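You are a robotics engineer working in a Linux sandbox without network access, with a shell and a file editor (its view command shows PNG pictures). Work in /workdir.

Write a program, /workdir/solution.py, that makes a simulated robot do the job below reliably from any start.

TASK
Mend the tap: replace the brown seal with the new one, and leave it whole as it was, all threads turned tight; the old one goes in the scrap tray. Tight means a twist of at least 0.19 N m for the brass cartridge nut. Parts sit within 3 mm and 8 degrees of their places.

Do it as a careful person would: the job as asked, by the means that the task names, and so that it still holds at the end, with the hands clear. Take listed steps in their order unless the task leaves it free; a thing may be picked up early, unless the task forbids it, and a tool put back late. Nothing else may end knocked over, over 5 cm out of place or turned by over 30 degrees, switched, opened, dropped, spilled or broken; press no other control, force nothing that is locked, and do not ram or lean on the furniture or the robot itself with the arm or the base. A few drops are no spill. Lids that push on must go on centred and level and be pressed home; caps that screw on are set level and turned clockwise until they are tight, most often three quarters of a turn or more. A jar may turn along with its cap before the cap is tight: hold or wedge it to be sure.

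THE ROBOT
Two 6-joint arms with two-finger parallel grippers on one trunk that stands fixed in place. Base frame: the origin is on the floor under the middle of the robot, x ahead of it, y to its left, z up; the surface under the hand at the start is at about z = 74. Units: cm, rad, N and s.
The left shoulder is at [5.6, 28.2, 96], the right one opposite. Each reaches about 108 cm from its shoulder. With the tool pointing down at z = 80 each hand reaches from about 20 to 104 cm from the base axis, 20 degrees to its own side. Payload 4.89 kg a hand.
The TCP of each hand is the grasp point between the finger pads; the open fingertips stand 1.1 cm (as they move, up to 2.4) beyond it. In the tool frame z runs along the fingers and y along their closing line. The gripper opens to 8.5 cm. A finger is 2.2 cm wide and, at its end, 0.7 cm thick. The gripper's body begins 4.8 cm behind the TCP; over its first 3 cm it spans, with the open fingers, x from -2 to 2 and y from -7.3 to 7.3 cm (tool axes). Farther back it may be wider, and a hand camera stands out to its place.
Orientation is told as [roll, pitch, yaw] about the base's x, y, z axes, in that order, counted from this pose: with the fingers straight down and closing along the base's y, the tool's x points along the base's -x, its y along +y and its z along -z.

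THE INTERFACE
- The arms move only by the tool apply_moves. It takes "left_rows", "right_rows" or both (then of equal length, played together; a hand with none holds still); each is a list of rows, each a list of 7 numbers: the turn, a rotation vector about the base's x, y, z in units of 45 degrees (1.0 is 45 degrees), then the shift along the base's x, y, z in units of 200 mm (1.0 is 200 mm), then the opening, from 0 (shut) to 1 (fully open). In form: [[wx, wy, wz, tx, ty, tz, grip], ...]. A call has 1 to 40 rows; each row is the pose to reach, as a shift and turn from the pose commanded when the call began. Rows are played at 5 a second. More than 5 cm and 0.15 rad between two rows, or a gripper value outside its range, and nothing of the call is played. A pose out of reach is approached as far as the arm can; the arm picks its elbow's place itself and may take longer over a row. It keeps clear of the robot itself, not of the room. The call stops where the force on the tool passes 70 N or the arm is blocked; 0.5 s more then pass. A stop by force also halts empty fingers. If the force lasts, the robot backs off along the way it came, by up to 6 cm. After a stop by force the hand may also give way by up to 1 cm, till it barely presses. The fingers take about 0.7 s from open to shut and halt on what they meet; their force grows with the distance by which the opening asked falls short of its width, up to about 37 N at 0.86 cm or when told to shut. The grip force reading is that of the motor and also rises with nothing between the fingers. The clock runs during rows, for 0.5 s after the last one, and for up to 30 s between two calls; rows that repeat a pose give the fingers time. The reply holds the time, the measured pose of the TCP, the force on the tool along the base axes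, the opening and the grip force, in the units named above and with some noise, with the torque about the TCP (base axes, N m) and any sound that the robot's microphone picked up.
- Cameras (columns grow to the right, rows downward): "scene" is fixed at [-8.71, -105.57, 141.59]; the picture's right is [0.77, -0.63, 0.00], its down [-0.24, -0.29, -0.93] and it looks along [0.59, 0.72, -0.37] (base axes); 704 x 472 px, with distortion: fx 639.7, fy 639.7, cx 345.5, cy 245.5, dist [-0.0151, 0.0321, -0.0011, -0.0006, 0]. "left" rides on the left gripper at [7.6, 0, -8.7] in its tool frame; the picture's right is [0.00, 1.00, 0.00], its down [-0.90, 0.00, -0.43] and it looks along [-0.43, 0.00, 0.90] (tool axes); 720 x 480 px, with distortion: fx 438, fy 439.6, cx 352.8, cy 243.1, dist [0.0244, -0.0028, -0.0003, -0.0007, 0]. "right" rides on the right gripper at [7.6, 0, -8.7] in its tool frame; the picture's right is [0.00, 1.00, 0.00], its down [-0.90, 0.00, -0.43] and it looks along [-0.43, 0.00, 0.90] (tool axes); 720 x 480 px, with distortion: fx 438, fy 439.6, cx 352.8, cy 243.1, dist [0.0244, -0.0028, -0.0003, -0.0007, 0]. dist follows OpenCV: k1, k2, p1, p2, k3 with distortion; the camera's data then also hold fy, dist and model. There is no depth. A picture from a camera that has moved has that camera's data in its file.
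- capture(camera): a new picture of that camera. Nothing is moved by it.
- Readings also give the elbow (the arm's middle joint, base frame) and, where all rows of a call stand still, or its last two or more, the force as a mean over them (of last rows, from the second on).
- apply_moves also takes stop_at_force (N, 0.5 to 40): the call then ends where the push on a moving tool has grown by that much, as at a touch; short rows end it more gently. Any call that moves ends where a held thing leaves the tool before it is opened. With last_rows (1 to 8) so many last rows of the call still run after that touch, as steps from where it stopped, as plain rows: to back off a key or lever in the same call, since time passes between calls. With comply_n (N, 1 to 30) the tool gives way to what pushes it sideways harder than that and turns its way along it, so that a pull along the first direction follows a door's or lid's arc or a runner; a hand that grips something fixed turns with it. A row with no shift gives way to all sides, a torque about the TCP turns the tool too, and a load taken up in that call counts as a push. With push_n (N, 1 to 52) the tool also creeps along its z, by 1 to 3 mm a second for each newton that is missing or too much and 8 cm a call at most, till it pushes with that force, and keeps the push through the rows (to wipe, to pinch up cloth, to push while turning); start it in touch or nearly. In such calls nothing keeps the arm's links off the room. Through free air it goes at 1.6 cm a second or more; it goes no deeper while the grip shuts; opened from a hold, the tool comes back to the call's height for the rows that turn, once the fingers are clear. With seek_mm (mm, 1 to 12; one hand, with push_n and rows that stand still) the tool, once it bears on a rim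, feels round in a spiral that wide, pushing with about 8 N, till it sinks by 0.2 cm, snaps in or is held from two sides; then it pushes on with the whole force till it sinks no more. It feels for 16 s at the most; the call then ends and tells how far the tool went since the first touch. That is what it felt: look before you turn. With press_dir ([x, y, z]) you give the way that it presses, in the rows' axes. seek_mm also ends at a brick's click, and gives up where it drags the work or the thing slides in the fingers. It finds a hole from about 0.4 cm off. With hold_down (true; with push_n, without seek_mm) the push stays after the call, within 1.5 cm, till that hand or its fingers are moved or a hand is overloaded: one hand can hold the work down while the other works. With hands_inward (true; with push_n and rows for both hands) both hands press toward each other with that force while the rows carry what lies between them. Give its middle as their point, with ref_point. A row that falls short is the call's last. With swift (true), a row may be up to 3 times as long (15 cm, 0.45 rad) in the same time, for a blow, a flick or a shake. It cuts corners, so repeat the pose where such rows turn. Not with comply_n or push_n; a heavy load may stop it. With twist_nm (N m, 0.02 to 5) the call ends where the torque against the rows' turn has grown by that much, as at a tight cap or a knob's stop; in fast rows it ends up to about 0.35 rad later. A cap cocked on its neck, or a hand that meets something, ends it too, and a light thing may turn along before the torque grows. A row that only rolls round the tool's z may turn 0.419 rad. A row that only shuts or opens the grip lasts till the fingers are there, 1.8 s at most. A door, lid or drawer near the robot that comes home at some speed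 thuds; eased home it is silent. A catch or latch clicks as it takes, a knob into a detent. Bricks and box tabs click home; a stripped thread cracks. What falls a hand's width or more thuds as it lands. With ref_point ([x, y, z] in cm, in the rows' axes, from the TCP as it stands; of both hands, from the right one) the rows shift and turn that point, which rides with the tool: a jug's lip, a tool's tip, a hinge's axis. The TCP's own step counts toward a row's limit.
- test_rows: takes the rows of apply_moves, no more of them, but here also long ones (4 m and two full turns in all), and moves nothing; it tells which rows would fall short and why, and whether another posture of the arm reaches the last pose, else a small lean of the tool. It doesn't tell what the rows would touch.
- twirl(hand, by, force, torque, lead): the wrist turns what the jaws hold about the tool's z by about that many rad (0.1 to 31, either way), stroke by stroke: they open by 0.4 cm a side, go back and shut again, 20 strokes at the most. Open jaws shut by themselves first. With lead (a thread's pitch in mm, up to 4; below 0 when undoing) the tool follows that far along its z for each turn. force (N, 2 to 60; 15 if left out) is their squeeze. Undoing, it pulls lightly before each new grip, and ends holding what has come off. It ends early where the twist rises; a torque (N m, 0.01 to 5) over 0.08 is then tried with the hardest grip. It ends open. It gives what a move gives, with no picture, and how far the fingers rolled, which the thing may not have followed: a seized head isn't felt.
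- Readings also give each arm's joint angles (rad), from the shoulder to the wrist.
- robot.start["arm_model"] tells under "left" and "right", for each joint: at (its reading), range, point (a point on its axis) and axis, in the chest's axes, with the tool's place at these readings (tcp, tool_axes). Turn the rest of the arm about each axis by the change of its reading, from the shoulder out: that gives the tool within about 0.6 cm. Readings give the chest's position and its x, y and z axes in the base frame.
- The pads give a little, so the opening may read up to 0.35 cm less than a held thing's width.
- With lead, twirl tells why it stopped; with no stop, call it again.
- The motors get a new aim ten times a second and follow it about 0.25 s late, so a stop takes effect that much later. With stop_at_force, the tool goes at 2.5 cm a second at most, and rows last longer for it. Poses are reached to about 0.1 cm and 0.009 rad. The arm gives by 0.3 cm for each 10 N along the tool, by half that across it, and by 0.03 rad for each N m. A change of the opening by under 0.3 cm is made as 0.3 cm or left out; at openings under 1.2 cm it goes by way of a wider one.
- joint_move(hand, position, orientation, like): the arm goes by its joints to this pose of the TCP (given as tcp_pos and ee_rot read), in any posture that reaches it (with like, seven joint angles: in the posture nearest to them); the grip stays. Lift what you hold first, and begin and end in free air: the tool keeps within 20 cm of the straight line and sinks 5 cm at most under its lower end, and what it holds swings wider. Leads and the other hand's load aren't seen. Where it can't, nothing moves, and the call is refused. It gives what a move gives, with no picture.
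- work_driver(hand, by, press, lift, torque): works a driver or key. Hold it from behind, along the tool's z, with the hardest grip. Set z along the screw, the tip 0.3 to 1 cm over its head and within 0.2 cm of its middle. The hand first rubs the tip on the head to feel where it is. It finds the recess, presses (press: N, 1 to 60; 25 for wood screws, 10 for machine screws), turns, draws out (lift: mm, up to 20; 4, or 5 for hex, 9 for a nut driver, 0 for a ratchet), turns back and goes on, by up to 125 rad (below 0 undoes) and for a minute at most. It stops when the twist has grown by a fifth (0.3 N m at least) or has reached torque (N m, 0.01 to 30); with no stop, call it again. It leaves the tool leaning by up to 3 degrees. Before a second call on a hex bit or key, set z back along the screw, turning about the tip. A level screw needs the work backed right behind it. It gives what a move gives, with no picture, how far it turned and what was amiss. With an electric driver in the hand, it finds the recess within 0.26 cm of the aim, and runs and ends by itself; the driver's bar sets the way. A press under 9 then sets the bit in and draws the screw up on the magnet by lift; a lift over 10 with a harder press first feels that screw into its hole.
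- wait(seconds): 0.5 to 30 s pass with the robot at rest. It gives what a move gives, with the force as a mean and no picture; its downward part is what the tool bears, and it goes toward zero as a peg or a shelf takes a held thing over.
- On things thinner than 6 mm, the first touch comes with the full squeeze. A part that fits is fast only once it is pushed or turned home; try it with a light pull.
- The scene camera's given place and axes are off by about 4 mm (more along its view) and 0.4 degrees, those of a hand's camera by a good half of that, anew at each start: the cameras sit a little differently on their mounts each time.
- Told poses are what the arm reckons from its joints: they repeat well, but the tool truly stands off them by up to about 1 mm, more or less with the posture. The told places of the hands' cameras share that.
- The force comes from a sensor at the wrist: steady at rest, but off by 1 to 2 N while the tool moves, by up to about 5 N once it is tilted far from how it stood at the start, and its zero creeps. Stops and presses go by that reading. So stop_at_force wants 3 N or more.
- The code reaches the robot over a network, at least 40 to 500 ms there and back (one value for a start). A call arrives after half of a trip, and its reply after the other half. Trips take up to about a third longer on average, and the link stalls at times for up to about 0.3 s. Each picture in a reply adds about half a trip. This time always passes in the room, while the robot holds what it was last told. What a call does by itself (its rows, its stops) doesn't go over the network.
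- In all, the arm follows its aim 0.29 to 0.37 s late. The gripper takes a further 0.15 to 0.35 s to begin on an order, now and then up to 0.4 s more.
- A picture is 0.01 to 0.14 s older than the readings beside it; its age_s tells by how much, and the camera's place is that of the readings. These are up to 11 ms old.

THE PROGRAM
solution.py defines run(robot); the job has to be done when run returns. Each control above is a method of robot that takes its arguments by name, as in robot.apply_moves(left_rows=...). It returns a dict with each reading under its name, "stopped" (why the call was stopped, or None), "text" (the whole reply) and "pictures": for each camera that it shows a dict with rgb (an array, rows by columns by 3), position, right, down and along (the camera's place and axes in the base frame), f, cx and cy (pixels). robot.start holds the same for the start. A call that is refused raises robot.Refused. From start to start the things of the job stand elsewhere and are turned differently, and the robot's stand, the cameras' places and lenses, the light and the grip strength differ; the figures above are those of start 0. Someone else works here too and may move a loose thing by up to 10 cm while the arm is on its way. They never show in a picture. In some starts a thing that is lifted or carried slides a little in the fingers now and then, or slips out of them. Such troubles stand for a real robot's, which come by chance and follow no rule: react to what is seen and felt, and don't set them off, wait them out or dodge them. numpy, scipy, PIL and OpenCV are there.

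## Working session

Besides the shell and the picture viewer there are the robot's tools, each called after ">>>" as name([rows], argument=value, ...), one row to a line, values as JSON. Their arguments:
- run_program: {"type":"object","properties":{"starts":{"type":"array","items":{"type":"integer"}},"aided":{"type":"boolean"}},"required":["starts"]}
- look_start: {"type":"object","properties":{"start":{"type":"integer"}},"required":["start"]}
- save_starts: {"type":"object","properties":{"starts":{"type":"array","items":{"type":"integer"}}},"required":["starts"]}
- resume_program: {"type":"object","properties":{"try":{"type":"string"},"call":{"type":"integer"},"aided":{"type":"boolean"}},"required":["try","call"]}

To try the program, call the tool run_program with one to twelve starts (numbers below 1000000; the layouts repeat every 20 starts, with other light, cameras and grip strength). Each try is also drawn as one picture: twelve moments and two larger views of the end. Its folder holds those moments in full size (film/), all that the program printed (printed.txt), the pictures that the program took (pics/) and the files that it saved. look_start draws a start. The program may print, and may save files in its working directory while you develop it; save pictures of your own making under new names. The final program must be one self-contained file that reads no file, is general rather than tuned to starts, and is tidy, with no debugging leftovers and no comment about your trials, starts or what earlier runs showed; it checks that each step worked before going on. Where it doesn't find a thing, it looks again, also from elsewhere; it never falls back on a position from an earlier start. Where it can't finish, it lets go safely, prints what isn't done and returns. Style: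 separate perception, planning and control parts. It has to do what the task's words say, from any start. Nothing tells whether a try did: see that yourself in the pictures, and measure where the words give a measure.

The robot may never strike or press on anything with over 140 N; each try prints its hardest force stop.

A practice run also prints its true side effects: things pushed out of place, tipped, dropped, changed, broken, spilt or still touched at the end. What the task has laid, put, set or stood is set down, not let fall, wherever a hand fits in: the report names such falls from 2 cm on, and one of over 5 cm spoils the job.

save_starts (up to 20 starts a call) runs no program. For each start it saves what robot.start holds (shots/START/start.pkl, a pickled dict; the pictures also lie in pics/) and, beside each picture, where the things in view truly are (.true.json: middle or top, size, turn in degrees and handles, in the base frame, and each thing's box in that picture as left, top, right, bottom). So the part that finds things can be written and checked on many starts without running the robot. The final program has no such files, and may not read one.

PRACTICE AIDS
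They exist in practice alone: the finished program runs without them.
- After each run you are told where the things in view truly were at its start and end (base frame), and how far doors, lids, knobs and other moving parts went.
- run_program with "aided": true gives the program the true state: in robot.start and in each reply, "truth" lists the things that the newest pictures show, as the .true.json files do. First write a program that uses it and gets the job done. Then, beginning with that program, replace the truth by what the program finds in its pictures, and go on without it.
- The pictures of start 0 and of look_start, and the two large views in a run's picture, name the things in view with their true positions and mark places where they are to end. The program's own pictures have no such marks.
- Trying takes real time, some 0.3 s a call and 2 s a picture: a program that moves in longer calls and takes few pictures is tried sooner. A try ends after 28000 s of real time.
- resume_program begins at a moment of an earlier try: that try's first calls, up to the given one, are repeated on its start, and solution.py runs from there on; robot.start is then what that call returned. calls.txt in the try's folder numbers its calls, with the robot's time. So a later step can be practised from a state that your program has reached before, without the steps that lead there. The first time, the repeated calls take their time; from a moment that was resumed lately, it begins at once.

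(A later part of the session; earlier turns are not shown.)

View /workdir/pics/a.png

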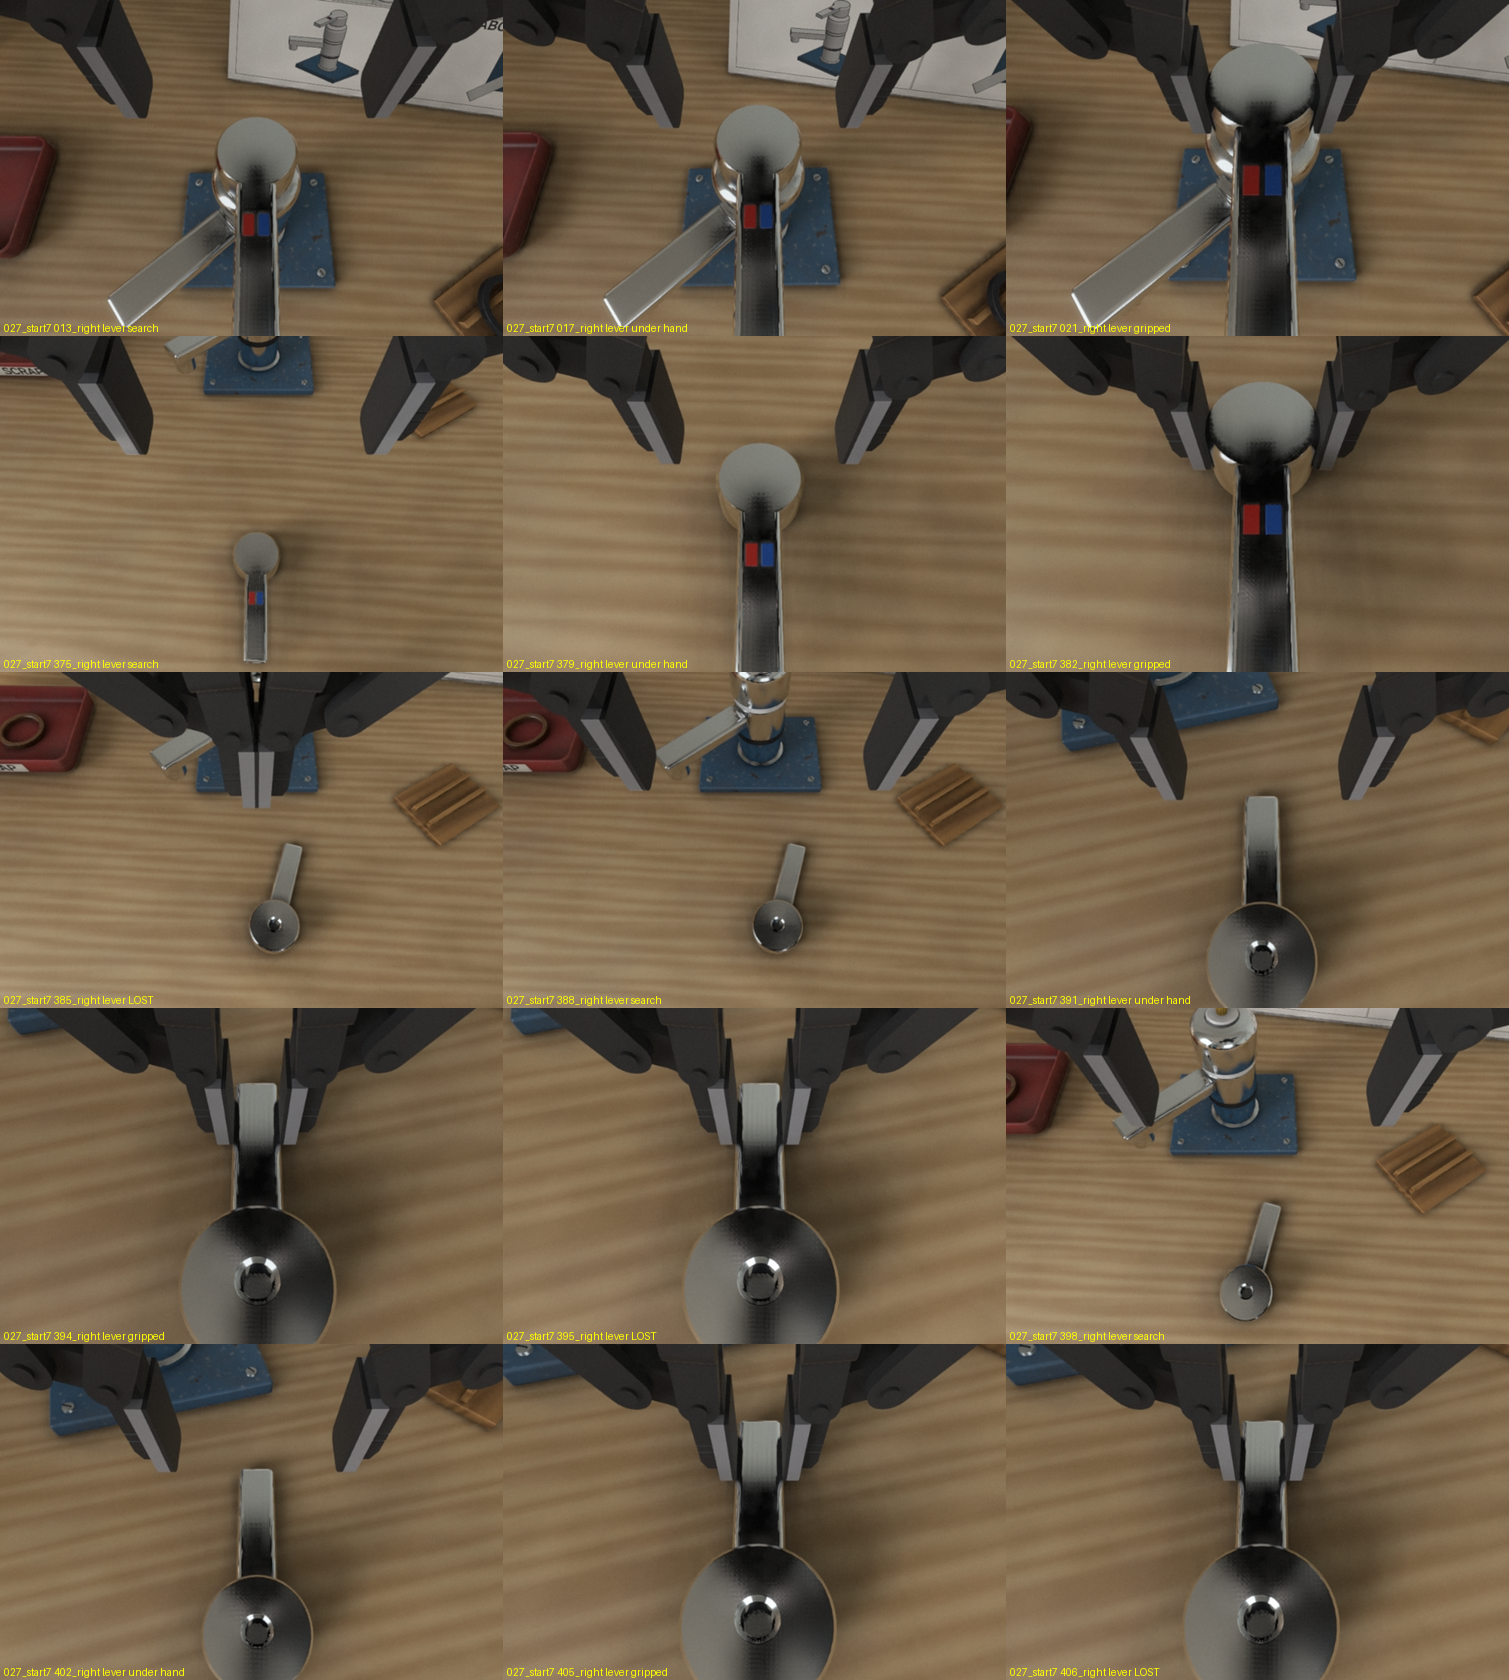

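```bash
cd /workdir; ls; ls dev runs; cat dev/ctl.py; cat dev/aided1.py
```

```text
dev
pics
runs
shots
solution.py
start0
dev:
aided1.py
ctl.py
data.py
e.py
ev.py
go.sh
kin.py
lib0.py
m.py
ortho.py
p.sh
strip.py
t.py
thr.py

runs:
002_start3
003_start3
004_start3
005_start3
006_start3
007_start3
008_start3
009_start3
010_start3
011_start3
012_start3
013_start3
014_start3
015_start3
016_start3
017_start3
018_start3
019_start3
020_start3
021_start3
022_start3
023_start3
023_start7
024_start3
025_start3
026_start3
027_start0
027_start1
027_start2
027_start4
027_start5
027_start6
027_start7
027_start8
028_start0
029_start0
030_start0
031_start0
032_start0
033_start0
034_start0
035_start0
import numpy as np, pickle
from scipy.spatial.transform import Rotation as Rot
DOWN=np.diag([-1.,1,-1]); UP=np.array([0,0,1.])
def tool_rot(yaw=0.,pitch=0.,roll=0.): return Rot.from_euler('xyz',[roll,pitch,yaw]).as_matrix()@DOWN
def heading(a): return np.array([np.cos(a),np.sin(a)])
def wrap(a): return (a+np.pi)%(2*np.pi)-np.pi
LOG=[]
class Arm:
    watch=None
    def __init__(s,robot,side):
        s.robot=robot; s.side=side; s._read(robot.start); s.asked=0 if s.squeeze>15 else min(8.5,s.width); s.truth=robot.start.get('truth',[])
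    def _read(s,r):
        k=s.side; s.reply=r
        s.pos=np.array(r[k+'_tcp_pos']); s.rpy=np.array(r[k+'_ee_rot']); s.rot=tool_rot(*s.rpy[::-1])
        s.force=np.array(r[k+'_force']); s.torque=np.array(r[k+'_torque']); s.width=r[k+'_grip_width']; s.squeeze=r[k+'_grip_force']
        s.stopped=r.get('stopped'); s.heard=' '.join(l for l in r.get('text','').split('\n') if 'heard' in l)
        s.truth=r.get('truth',[])
    def true(s,name):
        T=[t for t in s.truth if name in t['name'] and 'centre' in t]
        return T[0] if T else None
    def log(s,tag):
        t=s.true(s.watch) if s.watch else None
        tt=f"{t['centre']} T{t['tilt']} Y{t['yaw']:.0f} in{np.round(s.rot.T@(np.array(t['centre'])-s.pos),2).tolist()}" if t else ''
        print(f"{tag:6s} {s.reply['time_s']} p{s.pos.tolist()} e{np.round(s.rpy,2).tolist()} f{s.force.tolist()} tz{s.torque[2]} a{s.asked:.1f} w{s.width} g{s.squeeze}",tt,(s.stopped or '').replace('stopped in row','SR').replace('(right hand): the','')[:50],s.heard)
    def play(s,turns,shifts,opening,tag='',**kw):
        rows=[[*map(float,np.array(w)/(np.pi/4)),*map(float,np.array(d)/20),float(opening/8.5)] for w,d in zip(turns,shifts)]
        s._read(s.robot.apply_moves(**{s.side+'_rows':rows},**kw)); s.asked=opening; s.log(tag)
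    def shift(s,d=(0,0,0),w=(0,0,0),opening=None,step=3.,hold=1,tag='',**kw):
        d=np.array(d,float); w=np.array(w,float)
        n=int(min(40-hold,max(1,np.ceil(np.linalg.norm(d)/step),np.ceil(np.linalg.norm(w)/0.13))))
        a=np.r_[np.arange(1,n+1)/n,[1]*hold][:,None]
        s.play(a*w,a*d,s.asked if opening is None else opening,tag,**kw)
    def move(s,pos,rot=None,**kw):
        w=Rot.from_matrix(rot@s.rot.T).as_rotvec() if rot is not None else np.zeros(3)
        s.shift(np.array(pos)-s.pos,w,**kw)
    def grip(s,opening): s.shift(opening=opening,hold=2,tag='grip')
    def roll(s,a,rise=0.,step=0.41,**kw):
        n=int(np.ceil(abs(a)/step)); k=np.r_[np.arange(1,n+1)/n,1][:,None]
        s.play(-k*a*s.rot[:,2],k*0*UP,s.asked,'roll',**kw)
    def wait(s,t=0.5): s._read(s.robot.wait(seconds=t)); s.log('wait')
    def look(s,tag,cam=None):
        r=s.robot.capture(camera=cam or s.side); s.truth=r.get('truth',[])
        p=dict(r['pictures'][cam or s.side]); p.pop('rgb')
        LOG.append(dict(tag=tag,cam=cam or s.side,pic=p,truth=s.truth,pos=s.pos,rot=s.rot,width=s.width,time=s.reply['time_s']))
        pickle.dump(LOG,open('log.pkl','wb'))
        s.log('LOOK '+tag); return r['pictures'][cam or s.side]
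PARTS={ # grip z on tap, open, width, grip z on table, reach, azimuth, yaw
 'lever':dict(z=90.0,open=6.5,w=4.42,table=76.6,reach=0,c=3.3,az=np.pi,yaw=0,slot=(-27,0)),
 'dome':dict(z=86.55,open=7.5,w=5.6,table=77.0,reach=0,c=0,az=0,yaw=0,slot=(-15,24)),
 'nut':dict(z=86.5,open=6.5,w=4.9,table=77.05,reach=0,c=0,az=0,yaw=0,slot=(-15,12)),
 'bearing':dict(z=84.95,open=7.0,w=5.18,table=76.17,reach=0,c=0,az=0,yaw=0,slot=(-15,0)),
 'spout':dict(z=83.55,open=4.5,w=2.59,table=78.27,reach=5,c=4.65,az=np.radians(130),yaw=-0.873,slot=(-27,13)),
}
HIGH=95.
def where(R,name):
    t=R.true(name); P=PARTS[name]; az=np.radians(t['yaw']-90)
    return np.array(t['centre'][:2])-P['c']*heading(az), (wrap(az-P['az']) if P['c'] else 0.)
def grip_xy(P,xy,turn=0): return xy+P['reach']*heading(P['az']+turn)

def at(pt,rot,off): return np.array(pt)-rot@np.array(off)
class Lost(Exception): pass
def check(R,name):
    if abs(R.width-PARTS[name]['w'])>0.4: print('LOST',name); R.look(name+' LOST'); raise Lost
def carry(R,name,*a,**k): R.move(*a,**k); check(R,name)
def park(R,name,tap):
    P=PARTS[name]; rot=tool_rot(P['yaw']); xy=grip_xy(P,tap+P['slot'])
    carry(R,name,[*R.pos[:2],HIGH],step=1.5); R.look(name+' lifted')
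    carry(R,name,[*xy,R.pos[2]],rot); carry(R,name,[*xy,P['table']+2.5],rot)
    R.look(name+' over table')
    R.shift([0,0,-3.5],step=0.25,stop_at_force=4,tag='down')
    R.grip(P['open']); R.move([*xy,HIGH-5],rot); R.look(name+' parked'); R.shift([0,0,5])
def fetch(R,name,xy,turn=0.,z=None,centre=False):
    P=PARTS[name]; rot=tool_rot(P['yaw']+turn); xy=grip_xy(P,xy,turn); z=z or P['z']
    R.move([*xy,max(R.pos[2],z+4)],rot,opening=P['open'])
    R.move([*xy,z+4],rot); R.look(name+' under hand'); R.move([*xy,z],rot,step=0.5,stop_at_force=6)
    if centre: R.roll(-np.pi/2); R.grip(0); R.grip(P['open']); R.roll(np.pi/2)
    R.grip(0); R.look(name+' gripped'); check(R,name)
def find(R,name,xy):
    P=PARTS[name]
    R.move([*R.pos[:2],HIGH],opening=8.5); R.move([*grip_xy(P,xy),HIGH],tool_rot(P['yaw'])); R.look(name+' search')
    if R.true(name) is None: R.move([*xy,112],tool_rot(0)); R.look(name+' search high')
    t=R.true(name); print('FOUND',name,t['centre'],t['tilt'],t['yaw'])
    return (*where(R,name),t['centre'][2]>80)
def remove(R,name,tap):
    P=PARTS[name]; R.watch=name
    for k in range(3):
        try:
            xy,turn,ontap=find(R,name,tap)
            if not ontap: print('ON TABLE',name); return tap
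            if name=='nut' and k==0: tap=unscrew(R,tap)
            else: fetch(R,name,tap,turn)
            if name=='lever': R.shift([0,0,2],step=0.3); check(R,name)
            park(R,name,tap); return tap
        except Lost: pass
    raise SystemExit
def unscrew(R,tap):
    R.move([*tap,89.5],tool_rot(0),opening=6.5); R.move([*tap,86.5],tool_rot(0),step=0.5,stop_at_force=6)
    R.grip(0); y=R.pos[1]; R.look('nut gripped'); R.grip(6.2); R.roll(-np.pi/2); R.grip(0); x=R.pos[0]; R.grip(6.2)
    tap=np.array([x,y]); print('AXIS',tap)
    R.roll(-0.8); turned=0
    for k in range(6):
        R.move([*tap,86.5+turned*0.15/(2*np.pi)],tool_rot(-2.37))
        R.grip(0)
        if k==0:
            for j in range(3): R.roll(0.1,step=0.05)
        R.shift([0,0,0.12])
        a=(2.37 if k<5 else 0.)-R.rpy[2]
        R.roll(a); turned+=a+(0.3 if k==0 else 0)
        if k<5: R.grip(6.2); R.roll(-4.74)
    R.shift([0,0,1.],step=0.2,stop_at_force=6)
    return tap
def lower(R,z,tol=0.35):
    base=R.force.copy()
    for k in range(10):
        R.shift([0,0,z-0.7-R.pos[2]],step=0.4,stop_at_force=4,tag='lower')
        if R.pos[2]<z+tol: return True
        R.shift([0,0,-0.2],hold=2,tag='feel'); f=R.force-base
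        if np.hypot(*f[:2])>1.5: R.shift([*(f[:2]*0.025),0.1],tag='give')
        elif f[2]>2.5: R.shift([0,0,0.3]); print('RIM')
    return False
def tighten(R,tap):
    R.grip(6.2); R.roll(2.37)
    for k in range(8):
        R.move([*tap,87.15-k*0.11],tool_rot(2.37)); R.grip(0); R.shift([0,0,-0.15])
        R.roll(-4.74,twist_nm=0.15)
        if R.stopped: break
        R.grip(6.2); R.roll(4.74)
    if R.rpy[2]<-1.2: R.grip(6.2); R.roll(2.); R.grip(0)
    for k in range(25):
        R.roll(-0.06,step=0.03)
        if R.torque[2]>0.3: break
    R.wait(); R.look('nut tight')
def refit(R,name,tap):
    P=PARTS[name]; R.watch=name; rot=tool_rot(P['yaw']); place=tap+P['slot']
    for k in range(3):
        try:
            xy,turn,ontap=find(R,name,place)
            if ontap: print('ON TAP',name); return
            fetch(R,name,xy,turn,P['table'],centre=not P['c'])
            carry(R,name,[*R.pos[:2],HIGH]); xy=grip_xy(P,tap)
            carry(R,name,[*xy,HIGH],rot); R.look(name+' over tap')
            off=R.rot.T@(np.r_[where(R,name)[0],R.pos[2]]-R.pos); print('OFFSET',name,np.round(off,2))
            xy=tap-(R.rot@off)[:2]
            carry(R,name,[*xy,{'lever':92.5,'dome':92,'nut':92.5,'bearing':92,'spout':94}[name]],rot)
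            ok=lower(R,{'nut':87.3,'lever':90.2}.get(name,P['z'])); check(R,name); R.look(name+' seated '+str(ok))
            if name=='nut': tighten(R,tap)
            R.grip(P['open']); R.move([*R.pos[:2],HIGH])
            if name=='lever':
                R.grip(0); R.move([*tap,93.5],rot); R.shift([0,0,-2],step=0.2,stop_at_force=4)
                for j in range(12):
                    R.shift([0,0,-0.2],hold=2,tag='press')
                    if R.force[2]>26 or R.heard: break
                R.shift([0,0,6])
            return
        except Lost: place=R.pos[:2].copy()
    raise SystemExit
def old_seal(L,tap):
    L.watch='brown'; rot=tool_rot(np.pi/2,0.9); off=[0.6,0,0.7]
    L.move([tap[0],tap[1]+25,108],tool_rot(np.pi/2))
    L.move(at([*tap,94],rot,off),rot,opening=7.5); L.look('old seal above')
    L.move(at([*tap,78.95],rot,off),rot,step=0.5,stop_at_force=5)
    L.grip(3.2); L.shift([0,0,7.5],step=0.5,stop_at_force=8); L.look('old seal 86')
    L.shift([0,0,6],step=3); L.shift([0,0,1]); L.look('old seal 93')
    rot=tool_rot(np.pi/2,0.7); off=[-0.1,0,1.4]
    L.move(at([tap[0]+3,tap[1]+30,93],rot,off),rot); L.look('tray')
    t=[t for t in L.truth if 'tray' in t['name'] and 'centre' in t][0]['centre']
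    L.move(at([t[0],t[1]-1,80],rot,off),rot); L.look('tray low')
    L.shift([0,0,-6],step=0.3,stop_at_force=3); L.look('tray down')
    L.grip(6.3); L.shift([0,0,12]); L.look('tray after')
    L.move([tap[0]-5,tap[1]+35,112],tool_rot(np.pi/2)); L.move([38,58,115],tool_rot(0))
def new_seal(R,tap):
    R.watch='new seal'
    R.move([tap[0]-5,tap[1]-20,105],tool_rot(0),opening=8.5); R.look('seal search')
    t=R.true('new seal'); c=t['centre'][:2]; yaw=np.radians(R.true('seal rest')['yaw'])
    rot=tool_rot(yaw,0.9); off=[-0.33,0,1.53]
    R.move([*c,100],tool_rot(yaw))
    R.move(at([*c,82],rot,off),rot); R.look('seal near')
    t=R.true('new seal'); c=t['centre'][:2]; yaw=np.radians(R.true('seal rest')['yaw']); rot=tool_rot(yaw,0.9)
    R.move(at([*c,80],rot,off),rot,opening=7)
    R.move(at([*c,t['centre'][2]+0.03],rot,off),rot,step=0.4,stop_at_force=4); R.look('seal at')
    R.grip(3.2); R.grip(3.2)
    R.shift([0,0,1.5],step=0.3); R.look('seal lifted')
    R.shift([0,0,16])
    rot=tool_rot(-np.pi/2,0.9)
    R.move(at([*tap,93],rot,off),rot)
    R.move(at([*tap,90.5],rot,off),rot); R.look('seal over stem')
    if R.squeeze<1.5: print('LOST seal'); return False
    R.shift([0,0,-2.6],step=1.3); R.wait(); R.look('seal popped')
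    c=np.array(R.true('new seal')['centre']); print('OFFSET seal',c[:2]-tap)
    R.shift([*(tap-c[:2]),0]); ok=lower(R,R.pos[2]-c[2]+78.95); R.look('seal seated '+str(ok))
    R.grip(6.5); R.shift([0,0,15]); R.look('seal after')
    R.move([*tap,100],tool_rot(-np.pi/2)); R.roll(np.pi/2)
    return True
def run(robot):
    R=Arm(robot,'right'); L=Arm(robot,'left')
    R.look('start'); t=R.true('dome') or L.true('dome')
    L.move([38,58,115],tool_rot(0))
    tap=np.array(t['centre'][:2])
    R.move([tap[0]-8,tap[1]-12,108],tool_rot(0)); R.look('survey right')
    R.move([tap[0]-8,tap[1]+14,108],tool_rot(0)); R.look('survey left')
    R.move([*tap,100],tool_rot(0)); R.look('survey tap')
    try:
        for name in PARTS: tap=remove(R,name,tap)
        R.move([tap[0]-15,tap[1]-35,108],tool_rot(0))
        old_seal(L,tap)
        if not new_seal(R,tap): return
        for name in list(PARTS)[::-1]: refit(R,name,tap)
        R.move([*tap,102],tool_rot(0),opening=8.5); R.look('end')
    except SystemExit: print('GAVE UP')
```

```bash
cd /workdir; cat dev/data.py dev/m.py dev/ortho.py dev/ev.py; cat dev/e.py | head -80; ls -la runs/027_start0 | head -20; ls shots/0 shots/0/pics
```

```text
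import glob,os,pickle,re,numpy as np
from PIL import Image
def load(prefix,sel='.'):
    for d in sorted(glob.glob(f'/workdir/runs/{prefix}*')):
        if not os.path.exists(d+'/log.pkl'): continue
        fs=[f for f in sorted(glob.glob(d+'/pics/*.png'),key=lambda f:int(os.path.basename(f).split('_')[0])) if not os.path.basename(f).startswith('000')]
        L=pickle.load(open(d+'/log.pkl','rb')); fs=fs[-len(L):]
        for f,l in zip(fs,L):
            l['name']=os.path.basename(d)+' '+os.path.basename(f)[:-4]+' '+l['tag']
            if re.search(sel,l['name']):
                l['pic']['rgb']=np.array(Image.open(f).convert('RGB')); yield l
def true(l,name):
    T=[t for t in l['truth'] if name in t['name'] and 'centre' in t]
    return T[0] if T else None
def sheet(tiles,cols,out='/workdir/pics/a.png',labels=None):
    import cv2
    h=max(t.shape[0] for t in tiles); w=max(t.shape[1] for t in tiles)
    W=np.zeros((h*((len(tiles)+cols-1)//cols),w*cols,3),np.uint8)
    for i,t in enumerate(tiles):
        if t.ndim==2: t=np.dstack([t]*3)
        t=np.ascontiguousarray(np.clip(t,0,255).astype(np.uint8))
        if labels: cv2.putText(t,labels[i],(3,t.shape[0]-5),0,0.38,(255,255,0),1)
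        W[(i//cols)*h:(i//cols)*h+t.shape[0],(i%cols)*w:(i%cols)*w+t.shape[1]]=t
    Image.fromarray(W).save(out); print(W.shape)
import sys,glob,os,pickle,re
from PIL import Image, ImageDraw
# usage: m.py run_dir_prefix cols scale regex|a:b
ds=sorted(glob.glob(f'/workdir/runs/{sys.argv[1]}*'))
cols=int(sys.argv[2]); sc=float(sys.argv[3]); sel=sys.argv[4] if len(sys.argv)>4 else '.'
items=[]
for d in ds:
    fs=[f for f in sorted(glob.glob(d+'/pics/*.png'),key=lambda f:int(os.path.basename(f).split('_')[0])) if not os.path.basename(f).startswith('000')]
    L=pickle.load(open(d+'/log.pkl','rb')) if os.path.exists(d+'/log.pkl') else [dict(tag='')]*len(fs)
    fs=fs[-len(L):]
    it=[(f,os.path.basename(d)+' '+os.path.basename(f)[:-4]+' '+l['tag']) for f,l in zip(fs,L)]
    if re.fullmatch(r'-?\d*:-?\d*',sel):
        a,b=sel.split(':'); it=it[int(a or 0):int(b) if b else None]
    else: it=[i for i in it if re.search(sel,i[1])]
    items+=it
w,h=int(720*sc),int(480*sc)
W=Image.new('RGB',(w*cols,h*((len(items)+cols-1)//cols)))
for i,(f,t) in enumerate(items):
    im=Image.open(f).convert('RGB')
    if 'scene' not in f: im=im.rotate(180)
    im=im.resize((w,h),Image.LANCZOS); ImageDraw.Draw(im).text((4,h-14),t,fill=(255,255,0))
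    W.paste(im,((i%cols)*w,(i//cols)*h))
W.save('/workdir/pics/a.png'); print(len(items),W.size)
import pickle,json,numpy as np,cv2,sys
def proj(c,P):
    d=P-np.array(c['position']); x=d@np.array(c['right']); y=d@np.array(c['down']); z=d@np.array(c['along'])
    z=np.maximum(z,1e-3);x=x/z;y=y/z
    k1,k2,p1,p2,k3=c['dist']; r2=x*x+y*y; s=1+k1*r2+k2*r2*r2
    u=x*s+2*p1*x*y+p2*(r2+2*x*x); v=y*s+p1*(r2+2*y*y)+2*p2*x*y
    u=np.where(r2<1.3,u,99)
    return c['f']*u+c['cx'],c['fy']*v+c['cy']
tiles=[]
for s in range(int(sys.argv[1]),int(sys.argv[2])):
    st=pickle.load(open(f'shots/{s}/start.pkl','rb'))
    T=[t for k in('right','left','scene') for t in json.load(open(f'shots/{s}/pics/000_{k}.true.json'))['things']]
    tap=[t for t in T if t['name']=='chrome dome'][0]['centre']
    xs=tap[0]+np.arange(30,-45,-0.25); ys=tap[1]+np.arange(55,-55,-0.25)
    X,Y=np.meshgrid(xs,ys,indexing='ij'); P=np.stack([X,Y,X*0+74],-1)
    out=np.zeros(X.shape+(3,),np.uint8)
    for k in('scene','left','right'):
        c=st['pictures'][k]; u,v=proj(c,P)
        im=cv2.remap(c['rgb'],u.astype('f4'),v.astype('f4'),cv2.INTER_LINEAR)
        m=(u>0)&(u<c['rgb'].shape[1]-1)&(v>0)&(v<(c['rgb'].shape[0]-1 if k=='scene' else 330))
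        out[m]=im[m]
    for g in range(-40,31,10): out[int((30-g)*4)%300,::4]=(0,255,0)
    for g in range(-50,51,10): out[::4,int((55-g)*4)]=(0,255,0)
    cv2.putText(out,f'{s} {tap[:2]}',(5,20),0,0.6,(255,255,0),2)
    tiles.append(out)
rows=[np.hstack(tiles[i:i+3]) for i in range(0,len(tiles)-2,3)]
cv2.imwrite('pics/a.png',np.vstack(rows)[...,::-1])
import sys,glob,re,numpy as np,os
for d in sorted(glob.glob(f'/workdir/runs/{sys.argv[1]}*')):
    print('==',os.path.basename(d))
    f=d+'/log.txt' if os.path.exists(d+'/log.txt') else d+'/printed.txt'
    prev=None; last=''
    for l in open(f):
        l=l.rstrip()
        if l.startswith('LOOK'): last=' '.join(l.split()[1:3])
        if re.search('LOST|RIM|ON TA|GAVE|thud|crack|left the|blocked|seated False|give ',l) and not l.startswith('LOOK'): print('  !',last,'|',l[:210])
        m=re.search(r'a([\d.]+) w([\d.]+) g([\d.]+) (\[.*?\]) T(\d+) Y(-?\d+) in(\[.*?\])',l)
        if m and float(m[1])<float(m[2])+0.01 and float(m[3])>2 and float(m[2])>1:
            v=np.array(eval(m[7])); T=int(m[5])
            if prev is not None and (np.abs(v-prev[0]).max()>0.22 or abs(T-prev[1])>2) and np.abs(v).max()<5: print('  slide',last,'|',prev,'->',v,T,l[:45])
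            prev=(v,T)
        elif m or l.startswith('grip'): prev=None
        if l.startswith('OFFSET') and 'seal' in l: print('  ',l)
PARTS={ # grip z on tap, open, width, grip z on table, reach, azimuth, yaw
 'lever':dict(z=90.0,open=6.5,w=4.42,table=76.6,reach=0,c=3.3,az=np.pi,yaw=0,slot=(-27,0)),
 'dome':dict(z=86.55,open=7.5,w=5.6,table=77.0,reach=0,c=0,az=0,yaw=0,slot=(-15,24)),
 'nut':dict(z=86.5,open=6.5,w=4.9,table=77.05,reach=0,c=0,az=0,yaw=0,slot=(-15,12)),
 'bearing':dict(z=84.95,open=7.0,w=5.18,table=76.17,reach=0,c=0,az=0,yaw=0,slot=(-15,0)),
 'spout':dict(z=83.55,open=4.5,w=2.59,table=78.27,reach=5,c=4.65,az=np.radians(130),yaw=-0.873,slot=(-27,13)),
}
HIGH=95.
def where(R,name):
    t=R.true(name); P=PARTS[name]; az=np.radians(t['yaw']-90)
    return np.array(t['centre'][:2])-P['c']*heading(az), (wrap(az-P['az']) if P['c'] else 0.)
def grip_xy(P,xy,turn=0): return xy+P['reach']*heading(P['az']+turn)

def at(pt,rot,off): return np.array(pt)-rot@np.array(off)
class Lost(Exception): pass
def check(R,name):
    if abs(R.width-PARTS[name]['w'])>0.4: print('LOST',name); R.look(name+' LOST'); raise Lost
def carry(R,name,*a,**k): R.move(*a,**k); check(R,name)
def park(R,name,tap):
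    P=PARTS[name]; rot=tool_rot(P['yaw']); xy=grip_xy(P,tap+P['slot'])
    carry(R,name,[*R.pos[:2],HIGH],step=1.5); R.look(name+' lifted')
    carry(R,name,[*xy,R.pos[2]],rot); carry(R,name,[*xy,P['table']+2.5],rot)
    R.look(name+' over table')
    R.shift([0,0,-3.5],step=0.25,stop_at_force=4,tag='down')
    R.grip(P['open']); R.move([*xy,HIGH-5],rot); R.look(name+' parked'); R.shift([0,0,5])
def fetch(R,name,xy,turn=0.,z=None,centre=False):
    P=PARTS[name]; rot=tool_rot(P['yaw']+turn); xy=grip_xy(P,xy,turn); z=z or P['z']
    R.move([*xy,max(R.pos[2],z+4)],rot,opening=P['open'])
    R.move([*xy,z+4],rot); R.look(name+' under hand'); R.move([*xy,z],rot,step=0.5,stop_at_force=6)
    if centre: R.roll(-np.pi/2); R.grip(0); R.grip(P['open']); R.roll(np.pi/2)
    R.grip(0); R.look(name+' gripped'); check(R,name)
def find(R,name,xy):
    P=PARTS[name]
    R.move([*R.pos[:2],HIGH],opening=8.5); R.move([*grip_xy(P,xy),HIGH],tool_rot(P['yaw'])); R.look(name+' search')
    if R.true(name) is None: R.move([*xy,112],tool_rot(0)); R.look(name+' search high')
    t=R.true(name); print('FOUND',name,t['centre'],t['tilt'],t['yaw'])
    return (*where(R,name),t['centre'][2]>80)
def remove(R,name,tap):
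    P=PARTS[name]; R.watch=name
    for k in range(3):
        try:
            xy,turn,ontap=find(R,name,tap)
            if not ontap: print('ON TABLE',name); return tap
            if name=='nut' and k==0: tap=unscrew(R,tap)
            else: fetch(R,name,tap,turn)
            if name=='lever': R.shift([0,0,2],step=0.3); check(R,name)
            park(R,name,tap); return tap
        except Lost: pass
    raise SystemExit
def unscrew0(R,tap):
    R.move([*tap,89.5],tool_rot(0),opening=6.5); R.move([*tap,86.5],tool_rot(0),step=0.5,stop_at_force=6)
    R.grip(0); y=R.pos[1]; R.look('nut gripped'); R.grip(6.2); R.roll(-np.pi/2); R.grip(0); x=R.pos[0]; R.grip(6.2)
    tap=np.array([x,y]); print('AXIS',tap)
    R.roll(-0.8); turned=0
    for k in range(6):
        R.move([*tap,86.5+turned*0.15/(2*np.pi)],tool_rot(-2.37))
        R.grip(0)
        if k==0:
            for j in range(3): R.roll(0.1,step=0.05)
        R.shift([0,0,0.12])
        a=(2.37 if k<5 else 0.)-R.rpy[2]
        R.roll(a); turned+=a+(0.3 if k==0 else 0)
        if k<5: R.grip(6.2); R.roll(-4.74)
    R.shift([0,0,1.],step=0.2,stop_at_force=6)
    return tap
def lower(R,z,tol=0.35):
    base=R.force.copy()
    for k in range(10):
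        R.shift([0,0,z-0.7-R.pos[2]],step=0.4,stop_at_force=4,tag='lower')
        if R.pos[2]<z+tol: return True
        R.shift([0,0,-0.2],hold=2,tag='feel'); f=R.force-base
        if np.hypot(*f[:2])>1.5: R.shift([*(f[:2]*0.025),0.1],tag='give')
        elif f[2]>2.5: R.shift([0,0,0.3]); print('RIM')
    return False
def tighten(R,tap):
    R.grip(6.2); R.roll(2.37)
    for k in range(8):
        R.move([*tap,87.15-k*0.11],tool_rot(2.37)); R.grip(0); R.shift([0,0,-0.15])
        R.roll(-4.74,twist_nm=0.15)
        if R.stopped: break
total 1708
drwxr-xr-x  4 agent agent    4096 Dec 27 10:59 .
drwxr-xr-x 44 agent agent    4096 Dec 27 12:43 ..
-rw-r--r--  1 agent agent    7835 Jan  1  1970 calls.txt
drwxr-xr-x  2 agent agent    4096 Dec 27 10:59 film
-rw-r--r--  1 agent agent 1472997 Jan  1  1970 film.png
-rw-r--r--  1 agent agent  179224 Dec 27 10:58 log.pkl
drwxr-xr-x  2 agent agent    4096 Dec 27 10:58 pics
-rw-r--r--  1 agent agent   52793 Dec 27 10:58 printed.txt
-rw-r--r--  1 agent agent   11505 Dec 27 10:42 solution.py
shots/0:
pics
start.pkl

shots/0/pics:
000_left.json
000_left.png
000_left.true.json
000_right.json
000_right.png
000_right.true.json
000_scene.json
000_scene.png
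000_scene.true.json
```

```bash
cd /workdir; python dev/m.py 027_start1 4 0.55 '.*' ; python - <<'E'
from PIL import Image
im=Image.open('/workdir/pics/a.png'); print(im.size)
w,h=im.size
im.crop((0,0,w,264*5)).save('/workdir/pics/a1.png')
im.crop((0,264*5,w,264*10)).save('/workdir/pics/a2.png')
im.crop((0,264*10,w,h)).save('/workdir/pics/a3.png')
E
```

```text
79 (1584, 5280)
(1584, 5280)
```

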